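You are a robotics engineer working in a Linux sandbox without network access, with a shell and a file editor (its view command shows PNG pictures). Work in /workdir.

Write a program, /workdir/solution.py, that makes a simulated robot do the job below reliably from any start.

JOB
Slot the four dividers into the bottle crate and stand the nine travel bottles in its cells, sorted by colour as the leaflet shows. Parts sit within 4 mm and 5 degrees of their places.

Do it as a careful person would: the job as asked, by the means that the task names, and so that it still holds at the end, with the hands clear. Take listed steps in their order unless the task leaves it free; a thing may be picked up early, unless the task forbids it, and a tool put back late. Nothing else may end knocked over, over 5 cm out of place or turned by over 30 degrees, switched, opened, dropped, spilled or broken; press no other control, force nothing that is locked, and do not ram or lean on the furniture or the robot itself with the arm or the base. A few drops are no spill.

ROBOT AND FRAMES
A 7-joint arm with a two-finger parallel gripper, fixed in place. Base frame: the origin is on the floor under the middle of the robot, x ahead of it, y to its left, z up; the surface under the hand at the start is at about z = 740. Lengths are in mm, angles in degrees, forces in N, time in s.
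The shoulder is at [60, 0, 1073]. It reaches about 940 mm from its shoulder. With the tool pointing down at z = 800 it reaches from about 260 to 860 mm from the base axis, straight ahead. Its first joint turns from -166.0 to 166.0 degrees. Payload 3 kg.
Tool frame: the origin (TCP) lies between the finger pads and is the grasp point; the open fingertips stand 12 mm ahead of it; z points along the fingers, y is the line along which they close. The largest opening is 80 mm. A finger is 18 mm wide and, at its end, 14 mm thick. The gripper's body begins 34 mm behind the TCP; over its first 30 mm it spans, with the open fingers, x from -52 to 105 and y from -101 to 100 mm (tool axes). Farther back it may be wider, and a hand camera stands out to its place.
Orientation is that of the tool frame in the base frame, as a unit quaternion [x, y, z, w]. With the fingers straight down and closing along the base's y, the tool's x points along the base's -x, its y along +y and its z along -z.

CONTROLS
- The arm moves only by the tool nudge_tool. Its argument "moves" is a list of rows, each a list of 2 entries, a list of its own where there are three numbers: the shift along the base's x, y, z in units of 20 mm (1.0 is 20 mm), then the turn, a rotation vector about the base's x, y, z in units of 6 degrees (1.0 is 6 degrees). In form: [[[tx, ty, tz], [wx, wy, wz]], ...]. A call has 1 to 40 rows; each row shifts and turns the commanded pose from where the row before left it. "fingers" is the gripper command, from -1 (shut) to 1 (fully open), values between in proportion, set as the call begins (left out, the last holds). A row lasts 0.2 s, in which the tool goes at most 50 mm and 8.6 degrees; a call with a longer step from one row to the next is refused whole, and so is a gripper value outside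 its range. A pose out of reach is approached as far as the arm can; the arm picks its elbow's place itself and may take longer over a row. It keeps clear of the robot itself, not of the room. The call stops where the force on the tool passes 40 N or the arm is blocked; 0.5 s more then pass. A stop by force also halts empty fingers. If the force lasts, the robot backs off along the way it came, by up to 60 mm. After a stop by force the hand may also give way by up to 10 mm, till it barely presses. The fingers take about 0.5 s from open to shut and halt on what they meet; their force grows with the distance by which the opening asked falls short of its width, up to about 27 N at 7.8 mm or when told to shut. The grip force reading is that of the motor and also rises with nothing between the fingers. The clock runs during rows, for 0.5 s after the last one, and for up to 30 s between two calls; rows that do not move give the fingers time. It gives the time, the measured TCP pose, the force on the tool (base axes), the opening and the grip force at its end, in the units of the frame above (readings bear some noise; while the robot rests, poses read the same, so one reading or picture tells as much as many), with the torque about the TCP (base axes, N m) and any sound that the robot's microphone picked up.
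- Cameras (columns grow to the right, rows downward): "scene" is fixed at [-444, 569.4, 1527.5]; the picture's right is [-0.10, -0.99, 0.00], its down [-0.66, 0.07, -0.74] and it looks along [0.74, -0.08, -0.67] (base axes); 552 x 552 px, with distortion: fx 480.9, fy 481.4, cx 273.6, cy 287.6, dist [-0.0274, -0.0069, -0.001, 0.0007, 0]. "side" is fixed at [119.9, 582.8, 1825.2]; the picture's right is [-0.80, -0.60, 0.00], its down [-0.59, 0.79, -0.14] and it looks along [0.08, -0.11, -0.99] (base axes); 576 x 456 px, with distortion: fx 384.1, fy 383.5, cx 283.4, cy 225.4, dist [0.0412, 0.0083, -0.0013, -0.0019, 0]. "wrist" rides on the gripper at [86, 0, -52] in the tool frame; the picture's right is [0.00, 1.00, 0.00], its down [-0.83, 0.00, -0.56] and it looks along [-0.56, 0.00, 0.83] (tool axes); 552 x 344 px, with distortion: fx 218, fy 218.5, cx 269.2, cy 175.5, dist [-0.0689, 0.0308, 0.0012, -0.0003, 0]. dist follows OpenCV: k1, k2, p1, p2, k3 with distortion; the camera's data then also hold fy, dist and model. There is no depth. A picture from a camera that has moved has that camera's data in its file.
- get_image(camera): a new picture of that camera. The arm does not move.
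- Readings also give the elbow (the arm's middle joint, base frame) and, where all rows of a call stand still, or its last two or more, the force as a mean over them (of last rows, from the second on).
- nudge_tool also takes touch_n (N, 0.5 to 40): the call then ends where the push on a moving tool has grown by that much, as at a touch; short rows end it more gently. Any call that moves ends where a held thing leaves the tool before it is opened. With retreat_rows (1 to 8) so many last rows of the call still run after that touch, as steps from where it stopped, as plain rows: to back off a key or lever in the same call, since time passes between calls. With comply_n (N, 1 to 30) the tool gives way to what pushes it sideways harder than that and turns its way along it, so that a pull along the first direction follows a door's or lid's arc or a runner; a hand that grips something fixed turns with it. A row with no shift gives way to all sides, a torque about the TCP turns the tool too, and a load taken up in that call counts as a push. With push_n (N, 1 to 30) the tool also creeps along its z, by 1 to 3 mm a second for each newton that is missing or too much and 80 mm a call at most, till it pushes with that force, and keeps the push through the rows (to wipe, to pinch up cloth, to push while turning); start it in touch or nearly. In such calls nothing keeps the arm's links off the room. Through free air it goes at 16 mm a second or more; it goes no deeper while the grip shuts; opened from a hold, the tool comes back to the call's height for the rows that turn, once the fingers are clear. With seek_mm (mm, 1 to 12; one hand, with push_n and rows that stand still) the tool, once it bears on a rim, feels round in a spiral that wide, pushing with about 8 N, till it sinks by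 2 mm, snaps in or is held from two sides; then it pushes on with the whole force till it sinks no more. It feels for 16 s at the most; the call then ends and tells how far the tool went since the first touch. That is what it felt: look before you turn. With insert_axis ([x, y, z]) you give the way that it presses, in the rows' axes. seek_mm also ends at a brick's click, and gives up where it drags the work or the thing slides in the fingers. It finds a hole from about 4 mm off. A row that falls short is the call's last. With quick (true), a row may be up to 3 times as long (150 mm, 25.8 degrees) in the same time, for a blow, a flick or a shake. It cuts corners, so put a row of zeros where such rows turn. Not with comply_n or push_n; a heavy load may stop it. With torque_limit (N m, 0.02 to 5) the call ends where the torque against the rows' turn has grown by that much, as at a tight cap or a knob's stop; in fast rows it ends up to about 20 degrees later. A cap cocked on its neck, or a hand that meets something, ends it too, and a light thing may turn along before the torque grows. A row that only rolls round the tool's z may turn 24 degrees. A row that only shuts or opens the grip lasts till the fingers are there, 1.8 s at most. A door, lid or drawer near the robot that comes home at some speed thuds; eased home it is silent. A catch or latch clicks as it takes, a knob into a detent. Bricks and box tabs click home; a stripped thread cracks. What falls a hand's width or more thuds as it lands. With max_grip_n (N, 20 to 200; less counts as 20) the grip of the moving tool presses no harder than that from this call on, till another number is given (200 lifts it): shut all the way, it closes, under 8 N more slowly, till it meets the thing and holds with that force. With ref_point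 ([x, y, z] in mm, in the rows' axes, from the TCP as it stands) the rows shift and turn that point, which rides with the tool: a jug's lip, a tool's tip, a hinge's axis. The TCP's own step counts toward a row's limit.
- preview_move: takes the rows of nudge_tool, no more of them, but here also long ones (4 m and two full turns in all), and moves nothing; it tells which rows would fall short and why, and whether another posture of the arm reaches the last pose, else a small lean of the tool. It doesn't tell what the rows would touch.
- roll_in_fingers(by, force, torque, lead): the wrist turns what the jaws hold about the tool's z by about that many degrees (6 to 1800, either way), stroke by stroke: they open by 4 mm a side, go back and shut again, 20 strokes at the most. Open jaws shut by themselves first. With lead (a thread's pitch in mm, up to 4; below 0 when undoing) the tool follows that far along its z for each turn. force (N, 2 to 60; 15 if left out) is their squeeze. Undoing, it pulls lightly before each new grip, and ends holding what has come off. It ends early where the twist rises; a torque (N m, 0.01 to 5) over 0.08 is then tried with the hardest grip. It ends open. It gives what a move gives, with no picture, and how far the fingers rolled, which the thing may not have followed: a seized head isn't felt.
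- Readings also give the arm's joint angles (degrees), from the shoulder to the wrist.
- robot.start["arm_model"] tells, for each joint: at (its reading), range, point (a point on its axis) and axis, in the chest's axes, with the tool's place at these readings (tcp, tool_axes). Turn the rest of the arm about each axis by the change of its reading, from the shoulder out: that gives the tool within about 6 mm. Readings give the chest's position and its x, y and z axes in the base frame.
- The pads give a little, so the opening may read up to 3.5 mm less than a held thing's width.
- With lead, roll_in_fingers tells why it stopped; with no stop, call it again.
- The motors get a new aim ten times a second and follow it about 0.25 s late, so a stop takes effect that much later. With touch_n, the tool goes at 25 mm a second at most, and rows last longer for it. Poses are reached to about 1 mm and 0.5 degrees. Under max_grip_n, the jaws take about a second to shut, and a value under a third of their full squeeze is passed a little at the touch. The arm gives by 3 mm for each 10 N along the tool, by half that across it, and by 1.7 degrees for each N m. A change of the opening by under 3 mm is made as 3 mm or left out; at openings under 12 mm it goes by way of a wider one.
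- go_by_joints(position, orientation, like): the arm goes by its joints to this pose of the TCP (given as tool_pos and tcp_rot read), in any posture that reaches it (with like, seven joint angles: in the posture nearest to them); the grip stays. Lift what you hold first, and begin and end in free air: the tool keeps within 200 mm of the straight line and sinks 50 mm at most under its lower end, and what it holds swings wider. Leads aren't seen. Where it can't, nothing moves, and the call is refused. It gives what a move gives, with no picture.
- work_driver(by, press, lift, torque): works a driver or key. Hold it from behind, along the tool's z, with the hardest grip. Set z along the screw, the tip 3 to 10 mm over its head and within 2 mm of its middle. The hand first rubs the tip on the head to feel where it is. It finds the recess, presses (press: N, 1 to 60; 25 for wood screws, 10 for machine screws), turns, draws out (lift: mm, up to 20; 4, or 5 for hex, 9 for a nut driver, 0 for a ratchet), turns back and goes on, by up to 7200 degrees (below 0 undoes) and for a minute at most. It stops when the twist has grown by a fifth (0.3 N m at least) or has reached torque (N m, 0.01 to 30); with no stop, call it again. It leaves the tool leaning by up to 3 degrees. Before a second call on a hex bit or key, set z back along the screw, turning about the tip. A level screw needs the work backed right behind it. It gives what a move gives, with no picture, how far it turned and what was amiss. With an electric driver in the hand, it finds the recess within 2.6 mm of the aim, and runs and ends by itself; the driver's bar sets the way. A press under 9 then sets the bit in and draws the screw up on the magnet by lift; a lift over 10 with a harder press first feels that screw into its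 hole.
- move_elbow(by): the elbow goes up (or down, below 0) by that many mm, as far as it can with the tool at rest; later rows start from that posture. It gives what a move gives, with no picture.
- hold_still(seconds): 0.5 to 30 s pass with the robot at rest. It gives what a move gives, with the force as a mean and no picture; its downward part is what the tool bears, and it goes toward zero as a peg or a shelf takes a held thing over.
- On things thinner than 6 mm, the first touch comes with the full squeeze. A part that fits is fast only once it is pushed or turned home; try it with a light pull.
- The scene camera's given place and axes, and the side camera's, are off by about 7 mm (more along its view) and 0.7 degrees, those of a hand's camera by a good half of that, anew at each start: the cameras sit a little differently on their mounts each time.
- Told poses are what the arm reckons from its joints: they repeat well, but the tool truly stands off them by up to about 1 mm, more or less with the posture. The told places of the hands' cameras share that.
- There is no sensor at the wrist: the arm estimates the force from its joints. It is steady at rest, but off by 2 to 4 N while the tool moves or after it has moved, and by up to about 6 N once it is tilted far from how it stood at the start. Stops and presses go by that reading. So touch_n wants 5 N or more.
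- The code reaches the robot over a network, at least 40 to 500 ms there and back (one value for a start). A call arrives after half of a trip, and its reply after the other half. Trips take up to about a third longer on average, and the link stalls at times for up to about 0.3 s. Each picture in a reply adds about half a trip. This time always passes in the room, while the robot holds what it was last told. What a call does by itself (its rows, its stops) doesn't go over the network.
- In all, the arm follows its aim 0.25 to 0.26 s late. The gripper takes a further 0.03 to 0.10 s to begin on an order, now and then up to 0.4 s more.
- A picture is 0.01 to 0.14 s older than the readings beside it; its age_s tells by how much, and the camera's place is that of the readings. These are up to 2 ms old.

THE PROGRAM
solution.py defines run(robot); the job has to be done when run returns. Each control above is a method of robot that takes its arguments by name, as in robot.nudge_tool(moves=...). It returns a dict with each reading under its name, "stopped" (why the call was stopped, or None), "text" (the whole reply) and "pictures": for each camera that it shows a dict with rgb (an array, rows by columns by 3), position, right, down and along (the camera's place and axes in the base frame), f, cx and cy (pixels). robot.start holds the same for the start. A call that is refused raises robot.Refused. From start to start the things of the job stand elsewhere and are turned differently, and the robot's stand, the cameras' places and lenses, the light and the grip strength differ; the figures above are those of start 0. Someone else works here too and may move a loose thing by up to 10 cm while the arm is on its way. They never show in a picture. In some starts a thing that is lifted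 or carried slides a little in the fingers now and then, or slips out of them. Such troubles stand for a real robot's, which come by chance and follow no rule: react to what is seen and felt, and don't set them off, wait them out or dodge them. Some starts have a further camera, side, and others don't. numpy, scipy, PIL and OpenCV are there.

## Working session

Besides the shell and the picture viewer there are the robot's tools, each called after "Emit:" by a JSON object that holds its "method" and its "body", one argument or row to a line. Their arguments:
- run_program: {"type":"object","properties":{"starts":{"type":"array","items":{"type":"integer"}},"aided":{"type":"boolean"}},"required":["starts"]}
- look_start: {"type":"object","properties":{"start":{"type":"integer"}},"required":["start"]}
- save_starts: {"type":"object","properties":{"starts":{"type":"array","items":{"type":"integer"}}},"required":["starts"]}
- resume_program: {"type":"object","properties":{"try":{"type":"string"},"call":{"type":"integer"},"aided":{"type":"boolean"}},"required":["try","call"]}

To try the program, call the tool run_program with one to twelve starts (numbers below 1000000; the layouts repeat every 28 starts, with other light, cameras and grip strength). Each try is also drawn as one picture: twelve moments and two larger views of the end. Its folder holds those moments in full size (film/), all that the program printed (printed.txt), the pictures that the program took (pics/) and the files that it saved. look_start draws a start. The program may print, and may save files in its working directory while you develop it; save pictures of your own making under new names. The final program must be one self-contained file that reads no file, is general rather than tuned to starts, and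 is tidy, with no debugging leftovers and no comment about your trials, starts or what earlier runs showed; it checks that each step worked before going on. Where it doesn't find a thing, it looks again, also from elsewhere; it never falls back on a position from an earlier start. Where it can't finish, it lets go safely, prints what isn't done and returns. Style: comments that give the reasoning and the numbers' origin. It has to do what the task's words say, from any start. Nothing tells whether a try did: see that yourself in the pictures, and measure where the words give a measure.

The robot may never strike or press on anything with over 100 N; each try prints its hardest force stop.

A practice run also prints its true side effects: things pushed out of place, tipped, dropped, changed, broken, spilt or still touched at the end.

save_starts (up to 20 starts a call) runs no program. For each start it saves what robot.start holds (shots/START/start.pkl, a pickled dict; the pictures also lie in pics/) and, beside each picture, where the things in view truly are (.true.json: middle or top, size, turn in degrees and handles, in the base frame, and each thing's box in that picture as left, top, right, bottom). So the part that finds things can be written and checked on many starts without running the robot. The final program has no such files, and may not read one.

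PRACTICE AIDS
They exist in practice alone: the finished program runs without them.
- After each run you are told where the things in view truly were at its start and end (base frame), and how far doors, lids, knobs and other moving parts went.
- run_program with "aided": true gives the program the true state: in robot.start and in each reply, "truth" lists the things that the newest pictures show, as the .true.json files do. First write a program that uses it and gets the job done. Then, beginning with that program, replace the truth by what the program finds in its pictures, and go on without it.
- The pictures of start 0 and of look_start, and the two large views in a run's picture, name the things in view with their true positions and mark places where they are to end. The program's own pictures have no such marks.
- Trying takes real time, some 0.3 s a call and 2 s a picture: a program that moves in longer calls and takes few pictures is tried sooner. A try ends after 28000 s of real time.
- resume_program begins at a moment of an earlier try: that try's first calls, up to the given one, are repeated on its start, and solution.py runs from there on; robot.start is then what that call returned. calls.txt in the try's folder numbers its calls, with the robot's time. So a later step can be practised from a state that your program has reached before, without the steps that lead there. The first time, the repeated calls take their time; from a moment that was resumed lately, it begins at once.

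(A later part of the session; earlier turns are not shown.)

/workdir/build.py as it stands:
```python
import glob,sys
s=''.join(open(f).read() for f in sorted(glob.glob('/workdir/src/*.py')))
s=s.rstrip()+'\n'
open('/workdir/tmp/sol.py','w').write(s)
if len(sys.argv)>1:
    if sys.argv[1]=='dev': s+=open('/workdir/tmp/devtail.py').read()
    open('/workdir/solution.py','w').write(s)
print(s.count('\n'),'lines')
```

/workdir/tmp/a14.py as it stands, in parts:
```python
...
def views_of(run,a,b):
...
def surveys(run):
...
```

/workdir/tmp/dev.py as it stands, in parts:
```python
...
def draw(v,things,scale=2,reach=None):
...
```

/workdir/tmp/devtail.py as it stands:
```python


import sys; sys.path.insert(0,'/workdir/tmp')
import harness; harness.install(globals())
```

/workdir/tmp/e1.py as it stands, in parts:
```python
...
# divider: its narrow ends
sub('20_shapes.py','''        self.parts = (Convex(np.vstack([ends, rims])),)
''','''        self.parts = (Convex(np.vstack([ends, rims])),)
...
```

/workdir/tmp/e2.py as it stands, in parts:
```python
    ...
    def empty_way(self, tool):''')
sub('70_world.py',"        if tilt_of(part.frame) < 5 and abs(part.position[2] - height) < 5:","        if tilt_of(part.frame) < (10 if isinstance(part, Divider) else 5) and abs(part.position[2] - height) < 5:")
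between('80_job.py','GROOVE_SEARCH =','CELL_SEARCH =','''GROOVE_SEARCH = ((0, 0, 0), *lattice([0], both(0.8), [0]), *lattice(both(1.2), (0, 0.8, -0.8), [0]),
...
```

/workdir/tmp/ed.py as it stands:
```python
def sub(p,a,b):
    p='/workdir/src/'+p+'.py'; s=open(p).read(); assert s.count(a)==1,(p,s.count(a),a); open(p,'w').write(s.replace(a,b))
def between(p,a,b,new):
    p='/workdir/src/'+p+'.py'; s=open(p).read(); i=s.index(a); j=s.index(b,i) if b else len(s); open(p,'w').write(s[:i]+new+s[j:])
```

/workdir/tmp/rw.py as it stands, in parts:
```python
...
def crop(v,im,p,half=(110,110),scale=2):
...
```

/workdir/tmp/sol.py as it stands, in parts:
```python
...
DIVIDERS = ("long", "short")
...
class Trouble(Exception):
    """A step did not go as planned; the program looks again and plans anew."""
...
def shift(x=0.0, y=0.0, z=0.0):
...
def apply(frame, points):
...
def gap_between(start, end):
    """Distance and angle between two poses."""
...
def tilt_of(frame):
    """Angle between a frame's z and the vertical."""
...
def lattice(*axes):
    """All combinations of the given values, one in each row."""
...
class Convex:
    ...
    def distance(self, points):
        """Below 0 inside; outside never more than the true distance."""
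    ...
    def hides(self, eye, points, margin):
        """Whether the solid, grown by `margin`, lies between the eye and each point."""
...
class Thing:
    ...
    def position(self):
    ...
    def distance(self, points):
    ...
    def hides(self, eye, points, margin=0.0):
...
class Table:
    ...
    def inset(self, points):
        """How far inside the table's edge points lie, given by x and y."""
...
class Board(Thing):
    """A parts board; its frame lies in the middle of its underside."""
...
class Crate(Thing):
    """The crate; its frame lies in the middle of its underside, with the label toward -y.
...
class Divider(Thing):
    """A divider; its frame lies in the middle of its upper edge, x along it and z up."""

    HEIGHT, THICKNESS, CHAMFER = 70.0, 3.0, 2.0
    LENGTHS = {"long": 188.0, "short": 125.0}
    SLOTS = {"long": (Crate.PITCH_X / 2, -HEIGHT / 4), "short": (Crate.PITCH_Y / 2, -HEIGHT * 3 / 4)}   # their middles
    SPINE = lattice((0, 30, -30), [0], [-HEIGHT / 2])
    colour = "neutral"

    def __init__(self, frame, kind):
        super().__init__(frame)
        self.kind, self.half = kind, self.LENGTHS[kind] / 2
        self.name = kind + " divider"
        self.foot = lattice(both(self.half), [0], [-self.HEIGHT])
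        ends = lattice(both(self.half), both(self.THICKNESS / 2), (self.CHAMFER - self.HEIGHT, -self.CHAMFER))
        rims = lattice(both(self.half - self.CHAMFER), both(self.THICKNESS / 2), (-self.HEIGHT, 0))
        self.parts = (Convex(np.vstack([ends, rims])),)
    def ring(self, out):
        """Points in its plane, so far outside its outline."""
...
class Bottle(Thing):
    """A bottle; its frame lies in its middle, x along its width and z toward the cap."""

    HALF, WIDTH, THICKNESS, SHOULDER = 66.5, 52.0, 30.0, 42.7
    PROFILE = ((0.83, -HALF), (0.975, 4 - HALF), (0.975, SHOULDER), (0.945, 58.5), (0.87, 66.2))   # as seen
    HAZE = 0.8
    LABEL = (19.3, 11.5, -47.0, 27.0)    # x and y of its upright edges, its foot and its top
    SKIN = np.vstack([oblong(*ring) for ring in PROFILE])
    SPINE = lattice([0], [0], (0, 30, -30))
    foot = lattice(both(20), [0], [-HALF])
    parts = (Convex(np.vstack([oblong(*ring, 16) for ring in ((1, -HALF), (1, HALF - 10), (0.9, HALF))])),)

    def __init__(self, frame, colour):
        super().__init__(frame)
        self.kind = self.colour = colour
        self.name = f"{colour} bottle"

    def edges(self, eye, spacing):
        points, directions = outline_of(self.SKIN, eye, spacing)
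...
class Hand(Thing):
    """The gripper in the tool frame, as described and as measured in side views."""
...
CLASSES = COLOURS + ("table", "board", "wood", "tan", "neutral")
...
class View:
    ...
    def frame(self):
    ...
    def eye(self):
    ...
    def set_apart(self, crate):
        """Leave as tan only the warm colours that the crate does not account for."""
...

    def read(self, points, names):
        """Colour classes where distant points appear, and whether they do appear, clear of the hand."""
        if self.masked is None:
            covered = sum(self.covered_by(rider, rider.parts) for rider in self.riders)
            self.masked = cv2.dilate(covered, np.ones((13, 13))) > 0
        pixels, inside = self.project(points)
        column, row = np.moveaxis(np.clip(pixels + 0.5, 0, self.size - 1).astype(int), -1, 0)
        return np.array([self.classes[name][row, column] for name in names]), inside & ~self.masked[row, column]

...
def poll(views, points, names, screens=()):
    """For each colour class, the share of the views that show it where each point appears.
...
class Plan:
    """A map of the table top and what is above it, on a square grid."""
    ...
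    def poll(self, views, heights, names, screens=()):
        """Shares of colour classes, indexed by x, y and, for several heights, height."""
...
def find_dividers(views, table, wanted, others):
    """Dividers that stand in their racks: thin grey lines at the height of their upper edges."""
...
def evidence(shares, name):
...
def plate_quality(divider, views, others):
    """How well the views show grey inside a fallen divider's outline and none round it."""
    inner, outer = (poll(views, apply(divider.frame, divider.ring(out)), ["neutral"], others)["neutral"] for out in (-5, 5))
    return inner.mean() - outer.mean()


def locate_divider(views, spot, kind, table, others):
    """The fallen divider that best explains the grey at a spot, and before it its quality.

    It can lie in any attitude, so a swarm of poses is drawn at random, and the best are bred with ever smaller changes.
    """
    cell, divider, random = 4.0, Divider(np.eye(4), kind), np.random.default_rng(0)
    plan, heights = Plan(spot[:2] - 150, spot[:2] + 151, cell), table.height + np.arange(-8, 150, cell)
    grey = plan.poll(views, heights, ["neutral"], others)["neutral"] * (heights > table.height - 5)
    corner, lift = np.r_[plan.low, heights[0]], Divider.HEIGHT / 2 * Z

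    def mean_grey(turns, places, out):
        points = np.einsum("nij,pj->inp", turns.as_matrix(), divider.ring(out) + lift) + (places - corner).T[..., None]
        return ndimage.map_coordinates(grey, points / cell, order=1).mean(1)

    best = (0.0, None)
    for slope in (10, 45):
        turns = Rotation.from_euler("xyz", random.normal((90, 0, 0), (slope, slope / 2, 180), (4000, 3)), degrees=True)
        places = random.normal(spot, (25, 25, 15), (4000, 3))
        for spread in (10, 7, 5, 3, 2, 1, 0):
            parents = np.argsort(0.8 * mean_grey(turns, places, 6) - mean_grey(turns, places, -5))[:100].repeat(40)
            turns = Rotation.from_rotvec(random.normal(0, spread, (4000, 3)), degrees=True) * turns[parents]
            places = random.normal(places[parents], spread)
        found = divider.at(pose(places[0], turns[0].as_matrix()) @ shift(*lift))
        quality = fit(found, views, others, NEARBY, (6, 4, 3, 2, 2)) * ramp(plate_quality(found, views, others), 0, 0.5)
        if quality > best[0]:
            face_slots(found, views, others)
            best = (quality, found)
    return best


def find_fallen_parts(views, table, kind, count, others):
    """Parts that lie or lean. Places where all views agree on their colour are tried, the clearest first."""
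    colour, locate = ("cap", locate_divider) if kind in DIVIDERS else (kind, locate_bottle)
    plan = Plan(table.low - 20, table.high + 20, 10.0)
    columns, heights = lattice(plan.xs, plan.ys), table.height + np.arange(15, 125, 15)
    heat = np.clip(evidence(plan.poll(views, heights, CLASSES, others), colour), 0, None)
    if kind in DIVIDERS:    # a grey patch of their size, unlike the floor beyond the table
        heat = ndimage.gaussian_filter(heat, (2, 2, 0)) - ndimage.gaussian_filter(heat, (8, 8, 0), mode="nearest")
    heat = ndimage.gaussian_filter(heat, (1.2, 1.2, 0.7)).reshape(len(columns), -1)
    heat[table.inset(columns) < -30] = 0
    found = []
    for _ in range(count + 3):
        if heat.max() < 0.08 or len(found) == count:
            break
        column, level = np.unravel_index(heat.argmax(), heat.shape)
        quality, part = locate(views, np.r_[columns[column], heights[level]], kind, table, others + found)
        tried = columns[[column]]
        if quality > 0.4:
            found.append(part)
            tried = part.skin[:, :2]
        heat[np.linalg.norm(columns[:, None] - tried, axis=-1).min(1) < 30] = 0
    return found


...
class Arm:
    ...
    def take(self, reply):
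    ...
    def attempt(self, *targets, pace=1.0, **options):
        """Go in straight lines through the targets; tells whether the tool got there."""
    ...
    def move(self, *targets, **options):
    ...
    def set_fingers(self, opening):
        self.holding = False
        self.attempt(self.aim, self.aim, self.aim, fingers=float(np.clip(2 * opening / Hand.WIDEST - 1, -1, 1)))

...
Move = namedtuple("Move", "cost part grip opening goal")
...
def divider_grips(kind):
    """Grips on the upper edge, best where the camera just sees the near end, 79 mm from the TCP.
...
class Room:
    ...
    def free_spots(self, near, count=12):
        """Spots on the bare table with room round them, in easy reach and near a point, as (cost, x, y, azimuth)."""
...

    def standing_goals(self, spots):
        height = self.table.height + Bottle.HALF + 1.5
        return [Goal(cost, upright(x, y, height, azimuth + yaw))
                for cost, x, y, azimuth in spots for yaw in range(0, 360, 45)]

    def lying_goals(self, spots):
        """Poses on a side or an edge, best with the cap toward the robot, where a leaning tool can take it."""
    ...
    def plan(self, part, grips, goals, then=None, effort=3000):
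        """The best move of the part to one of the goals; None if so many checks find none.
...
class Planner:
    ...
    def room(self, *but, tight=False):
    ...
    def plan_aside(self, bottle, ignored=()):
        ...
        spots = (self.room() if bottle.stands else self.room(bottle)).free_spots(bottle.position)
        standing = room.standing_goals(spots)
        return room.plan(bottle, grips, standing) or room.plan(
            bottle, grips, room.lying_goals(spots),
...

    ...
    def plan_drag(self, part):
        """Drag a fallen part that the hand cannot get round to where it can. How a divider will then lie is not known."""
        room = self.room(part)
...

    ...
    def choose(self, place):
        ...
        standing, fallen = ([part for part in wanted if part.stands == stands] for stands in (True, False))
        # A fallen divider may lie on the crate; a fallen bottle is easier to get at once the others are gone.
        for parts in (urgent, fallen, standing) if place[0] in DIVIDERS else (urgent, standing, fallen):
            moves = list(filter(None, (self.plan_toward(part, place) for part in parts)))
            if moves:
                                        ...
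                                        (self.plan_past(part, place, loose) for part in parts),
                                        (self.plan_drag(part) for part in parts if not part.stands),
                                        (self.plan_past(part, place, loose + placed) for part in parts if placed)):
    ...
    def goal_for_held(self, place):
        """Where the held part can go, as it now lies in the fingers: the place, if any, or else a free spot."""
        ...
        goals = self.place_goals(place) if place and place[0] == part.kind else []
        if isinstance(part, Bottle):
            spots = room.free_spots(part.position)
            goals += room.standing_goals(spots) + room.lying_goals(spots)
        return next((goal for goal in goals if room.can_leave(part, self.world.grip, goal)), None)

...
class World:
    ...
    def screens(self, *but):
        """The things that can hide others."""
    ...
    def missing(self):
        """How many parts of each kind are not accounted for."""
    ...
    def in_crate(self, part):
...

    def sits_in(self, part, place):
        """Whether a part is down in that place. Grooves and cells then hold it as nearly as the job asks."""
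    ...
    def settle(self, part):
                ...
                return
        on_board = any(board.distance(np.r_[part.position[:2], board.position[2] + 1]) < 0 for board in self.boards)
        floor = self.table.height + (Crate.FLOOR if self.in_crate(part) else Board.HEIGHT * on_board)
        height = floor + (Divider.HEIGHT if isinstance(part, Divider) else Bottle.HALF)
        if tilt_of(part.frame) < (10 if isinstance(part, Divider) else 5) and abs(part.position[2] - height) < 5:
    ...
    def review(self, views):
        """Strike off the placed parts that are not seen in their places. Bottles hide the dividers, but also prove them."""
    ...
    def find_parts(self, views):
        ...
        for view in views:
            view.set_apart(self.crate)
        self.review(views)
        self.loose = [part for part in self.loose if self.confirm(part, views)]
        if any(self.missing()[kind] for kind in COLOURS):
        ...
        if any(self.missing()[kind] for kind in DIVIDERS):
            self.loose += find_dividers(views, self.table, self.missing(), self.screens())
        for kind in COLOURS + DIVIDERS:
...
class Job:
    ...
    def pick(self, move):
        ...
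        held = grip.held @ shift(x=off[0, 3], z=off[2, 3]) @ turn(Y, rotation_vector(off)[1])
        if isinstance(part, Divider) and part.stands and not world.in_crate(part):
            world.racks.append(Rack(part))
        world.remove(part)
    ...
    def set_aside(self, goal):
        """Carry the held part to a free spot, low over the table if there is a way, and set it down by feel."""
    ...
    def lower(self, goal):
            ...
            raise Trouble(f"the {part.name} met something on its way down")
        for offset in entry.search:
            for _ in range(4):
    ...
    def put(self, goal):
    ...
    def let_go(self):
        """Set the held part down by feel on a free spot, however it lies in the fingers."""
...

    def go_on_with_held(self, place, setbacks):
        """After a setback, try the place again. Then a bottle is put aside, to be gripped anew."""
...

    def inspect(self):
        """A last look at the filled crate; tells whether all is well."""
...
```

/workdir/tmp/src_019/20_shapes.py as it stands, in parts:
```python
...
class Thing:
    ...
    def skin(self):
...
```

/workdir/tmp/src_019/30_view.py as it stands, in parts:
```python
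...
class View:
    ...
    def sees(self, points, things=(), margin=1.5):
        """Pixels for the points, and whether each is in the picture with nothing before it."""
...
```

```bash
cd /workdir; python3 - <<'E'
import sys; sys.path.insert(0,'tmp')
from ed import *
sub('50_arm','''        self.attempt(self.aim, self.aim, self.aim, fingers=float(np.clip(2 * opening / Hand.WIDEST - 1, -1, 1)))''',
'''        fingers = float(np.clip(2 * opening / Hand.WIDEST - 1, -1, 1))
        self.take(self.robot.nudge_tool(moves=[[[0, 0, 0], [0, 0, 0]]] * 3, fingers=fingers))''')
sub('30_view','''    def read(self, points, names):''','''    def keep_to_table(self, table, leaflet):
        """Leave as grey only the neutral colours that are seen against the table, not the leaflet or the floor."""
        pixels = lattice(*(np.arange(1.5, length, 4) for length in self.size))
        flat = cv2.undistortPoints((pixels[:, None] - self.middle) / self.focal, np.eye(3), self.distortion)[:, 0]
        rays = np.c_[flat, np.ones(len(flat))] @ self.frame[:3, :3].T
        ground = self.eye + rays * (table.height - self.eye[2]) / np.minimum(rays[:, 2:], -1e-3)
        bare = (table.inset(ground) > 0) & ~(leaflet.hides(self.eye, ground, 10) if leaflet else np.False_)
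        bare = bare.reshape(len(np.arange(1.5, self.size[0], 4)), -1).T.astype(np.float32)
        self.classes["grey"] = self.classes["neutral"] * cv2.resize(bare, self.size)

    def read(self, points, names):''')
sub('40_find','''divider.ring(out)), ["neutral"], others)["neutral"] for''','''divider.ring(out)), ["grey"], others)["grey"] for''')
sub('40_find','''plan.poll(views, heights, ["neutral"], others)["neutral"] * (heights''','''plan.poll(views, heights, ["grey"], others)["grey"] * (heights''')
between('40_find','    colour, locate = ("cap"','    heat[table.inset(columns) < -30] = 0','''    plan = Plan(table.low - 20, table.high + 20, 10.0)
    columns, heights = lattice(plan.xs, plan.ys), table.height + np.arange(15, 125, 15)
    if kind in DIVIDERS:
        locate, heat = locate_divider, plan.poll(views, heights - 10, ["grey"], others)["grey"] ** 2
    else:
        locate, heat = locate_bottle, np.clip(evidence(plan.poll(views, heights, CLASSES, others), kind), 0, None)
    heat = ndimage.gaussian_filter(heat, (1.2, 1.2, 0.7)).reshape(len(columns), -1)
''')
sub('40_find','''        for spread in (10, 7, 5, 3, 2, 1, 0):''','''        for spread in (12, 9, 7, 5, 3, 2, 1, 0):''')
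sub('40_find','random.normal(spot, (25, 25, 15), (4000, 3))','random.normal(spot, (35, 35, 15), (4000, 3))')
sub('70_world','''            view.set_apart(self.crate)
        self.review(views)''','''            view.set_apart(self.crate)
            view.keep_to_table(self.table, self.leaflet)
        self.review(views)''')
sub('70_world','''            self.loose += find_dividers(views, self.table, self.missing(), self.screens())''','''            self.loose += filter(self.on_board, find_dividers(views, self.table, self.missing(), self.screens()))''')
sub('70_world','''        on_board = any(board.distance(np.r_[part.position[:2], board.position[2] + 1]) < 0 for board in self.boards)
        floor = self.table.height + (Crate.FLOOR if self.in_crate(part) else Board.HEIGHT * on_board)''','''        floor = self.table.height + (Crate.FLOOR if self.in_crate(part) else Board.HEIGHT * self.on_board(part))''')
sub('70_world','''    def sits_in(self''','''    def on_board(self, part):
        return any(board.distance(np.r_[part.position[:2], board.position[2] + 1]) < 0 for board in self.boards)

    def sits_in(self''')
sub('80_job','part.stands and not world.in_crate(part):\n            world.racks','part.stands and world.on_board(part):\n            world.racks')
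sub('60_plan','''    def standing_goals(self, spots):
        height = self.table.height + Bottle.HALF + 1.5
''','''    def standing_goals(self, part, spots):
        height = self.table.height + part.STANDING + 1.5
''')
sub('60_plan','standing = room.standing_goals(spots)','standing = room.standing_goals(bottle, spots)')
sub('20_shapes','''    SPINE = lattice((0, 30, -30), [0], [-HEIGHT / 2])
''','''    SPINE = lattice((0, 30, -30), [0], [-HEIGHT / 2])
    STANDING = HEIGHT       # its frame's height over what it stands on
''')
sub('20_shapes','''    SPINE = lattice([0], [0], (0, 30, -30))
''','''    SPINE = lattice([0], [0], (0, 30, -30))
    STANDING = HALF
''')
sub('70_world','height = floor + (Divider.HEIGHT if isinstance(part, Divider) else Bottle.HALF)','height = floor + part.STANDING')
between('60_plan','''        if isinstance(part, Bottle):
            spots = room.free_spots(part.position)''','        return next((goal for goal in goals if room.can_leave','''        spots = room.free_spots(part.position)
        goals += room.standing_goals(part, spots) + (room.lying_goals(spots) if isinstance(part, Bottle) else [])
''')
between('60_plan','''        # A fallen divider may lie on the crate;''','''            moves = list(filter''','''        # A fallen part is easier to get at once the others are gone, but on the crate it is in their way.
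        urgent += [part for part in fallen if isinstance(part, Divider) and world.crate.distance(part.skin).min() < 5]
        for parts in (urgent, standing, fallen):
''')
sub('60_plan','''(self.plan_drag(part) for part in parts if not part.stands),''','''(self.plan_drag(part) for part in parts if not (part.stands or world.on_board(part))),''')
sub('60_plan','''        """Drag a fallen part that the hand cannot get round to where it can. How a divider will then lie is not known."""''',
'''        """Drag a fallen part that the hand cannot get round to where it can; not on a board, which would go with it.

        How a divider will then lie is not known.
        """''')
between('80_job','    def go_on_with_held','    def inspect','''    def level_held(self, goal):
        """Stand the held divider on the table, where it settles level between the loosened fingers, and grip it anew."""
        arm, part = self.arm, self.world.held
        self.set_aside(goal)
        arm.set_fingers(12)
        part.frame = shift(z=-goal.drop) @ goal.frame
        grips = [grip for grip in divider_grips(part.kind) if grip.cost == 0]
        grip = min(grips, key=lambda grip: gap_between(arm.tool, part.frame @ grip.frame)[1])
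        arm.move(part.frame @ grip.frame, pace=0.15)
        self.pick(Move(0, part, grip, 12, goal))

    def go_on_with_held(self, place, setbacks):
        """After a setback, try the place again: a divider once it is levelled. A bottle is then put aside, to be gripped anew."""
        divider = isinstance(self.world.held, Divider)
        goal = setbacks <= 4 and self.planner.goal_for_held(place if setbacks <= 2 and not divider else None)
        if goal and divider:
            self.level_held(goal)
            goal = self.planner.goal_for_held(place)
        if not goal or divider and not goal.place:
            self.let_go()
            raise Trouble("a part had to be set down")
        self.put(goal)

''')
sub('80_job','''        for offset in entry.search:''','''        # A touch turns a divider that is held far from its middle, so it is not tried for long.
        for offset in entry.search[:3 if abs(world.grip.held[0, 3]) > 30 else None]:''')
E
python3 build.py dev; cd tmp; cat > a15.py <<'E'
from a14 import *
import sol
L0=sol.locate_divider
def L(*a):
    t=time.time(); r=L0(*a); print('(q %.2f)'%r[0],end=' '); return r
sol.locate_divider=L
for run,k,kind in [('017_start300',1,'short'),('016_start35',2,'long'),('020_start293',1,'long'),('020_start293',2,'long'),('020_start293',3,'long'),('020_start291',1,'long'),('020_start291',6,'long'),('020_start290',3,'short'),('020_start303',3,'short')]:
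    a,b=surveys(run)[k]; w,V=views_of(run,a,b); V=V[:15]
    w.loose=[p for p in w.loose if isinstance(p,Bottle) or w.on_board(p) and p.stands]
    for v in V: v.keep_to_table(w.table,w.leaflet)
    t=time.time(); F=find_fallen_parts(V,w.table,kind,1,w.screens())
    for f in F:
        c=apply(f.frame,(0,0,-35)); T=[t for v in V for t in v.d['truth'] if kind in t['name']]; T=min(T,key=lambda t:np.linalg.norm(c-t['centre']))
        print(run,k,c-T['centre'],'tilt %.0f/%d'%(tilt_of(f.frame),T['tilt']),'pq %.2f'%plate_quality(f,V,w.screens()),'%.0fs'%(time.time()-t))
    if not F: print(run,k,'NONE')
E
python3 a15.py
```

```text
2260 lines
(q 0.85) 017_start300 1 [ 4.55 -0.11  1.5 ] tilt 74/75 pq 0.83 4s
(q 0.99) 016_start35 2 [ 0.21 -0.   -0.48] tilt 90/91 pq 0.93 4s
(q 0.94) 020_start293 1 [-1.57  1.49  1.83] tilt 91/90 pq 0.91 4s
(q 0.85) 020_start293 2 [-0.63  1.07 -0.44] tilt 39/39 pq 0.55 4s
(q 0.84) 020_start293 3 [-0.62  0.97  0.04] tilt 38/39 pq 0.54 4s
(q 0.80) 020_start291 1 [1.34 0.13 0.5 ] tilt 52/52 pq 0.50 4s
(q 0.95) 020_start291 6 [ 0.18 -1.25 -0.63] tilt 95/93 pq 0.89 4s
(q 0.68) 020_start290 3 [-40.64  36.48  10.06] tilt 137/0 pq 0.47 5s
(q 1.00) 020_start303 3 [ 1.35 -0.84 -1.04] tilt 109/108 pq 0.86 3s
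```

```bash
cd /workdir/tmp; cat > a18.py <<'E'
from a14 import *
a,b=surveys('020_start290')[3]; w,V=views_of('020_start290',a,b); print(a,b,list(w.placed)); V=V[:15]
w.loose=[p for p in w.loose if isinstance(p,Bottle) or w.on_board(p) and p.stands]
for v in V: v.keep_to_table(w.table,w.leaflet)
print({(t['name'],tuple(t['centre']),t['tilt']) for v in V for t in v.d['truth'] if 'short' in t['name']})
f,=find_fallen_parts(V,w.table,'short',1,w.screens()); c=f.skin.mean(0); print(c)
vs=sorted([v for v in V if v.sees(c[None])[1][0]],key=lambda v:np.linalg.norm(v.eye-c))[:6:2]
cv2.imwrite('a.png',np.hstack([crop(v,draw(v,[f]),c,(80,70)) for v in vs]))
E
python3 a18.py
```

```text
75 105 [('long', 1), ('long', -1), ('short', 1)]
{('short divider', (308.0, 364.0, 784.0), 0), ('short divider', (169.0, 463.0, 775.0), 9)}
[267.85 400.6  793.02]
```

View /workdir/tmp/a.png

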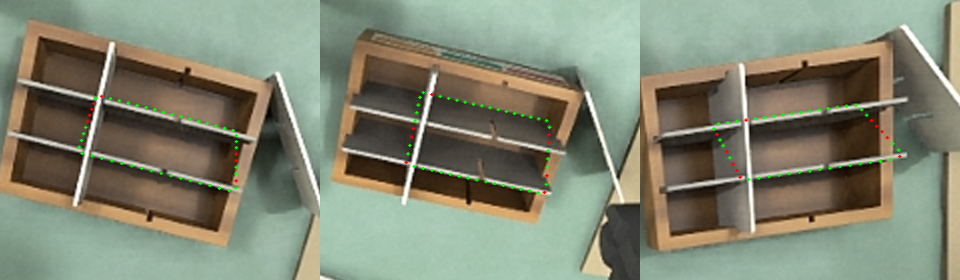

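```bash
cd /workdir; ls; wc -l src/*.py; cat build.py; cat tmp/INJECT
```

```text
build.py
data
pics
runs
shots
solution.py
src
start0
tmp
    35 src/00_head.py
    85 src/10_geom.py
   326 src/20_shapes.py
   154 src/30_view.py
   109 src/35_fit.py
   339 src/40_find.py
   158 src/50_arm.py
   413 src/60_plan.py
   175 src/70_world.py
   153 src/75_scout.py
   309 src/80_job.py
  2256 total
import glob,sys
s=''.join(open(f).read() for f in sorted(glob.glob('/workdir/src/*.py')))
s=s.rstrip()+'\n'
open('/workdir/tmp/sol.py','w').write(s)
if len(sys.argv)>1:
    if sys.argv[1]=='dev': s+=open('/workdir/tmp/devtail.py').read()
    open('/workdir/solution.py','w').write(s)
print(s.count('\n'),'lines')
dict(which=[1,3,5,7],f=[0,0.1,0.25,0.5,0.75,0.9,1.0],low=110)
```

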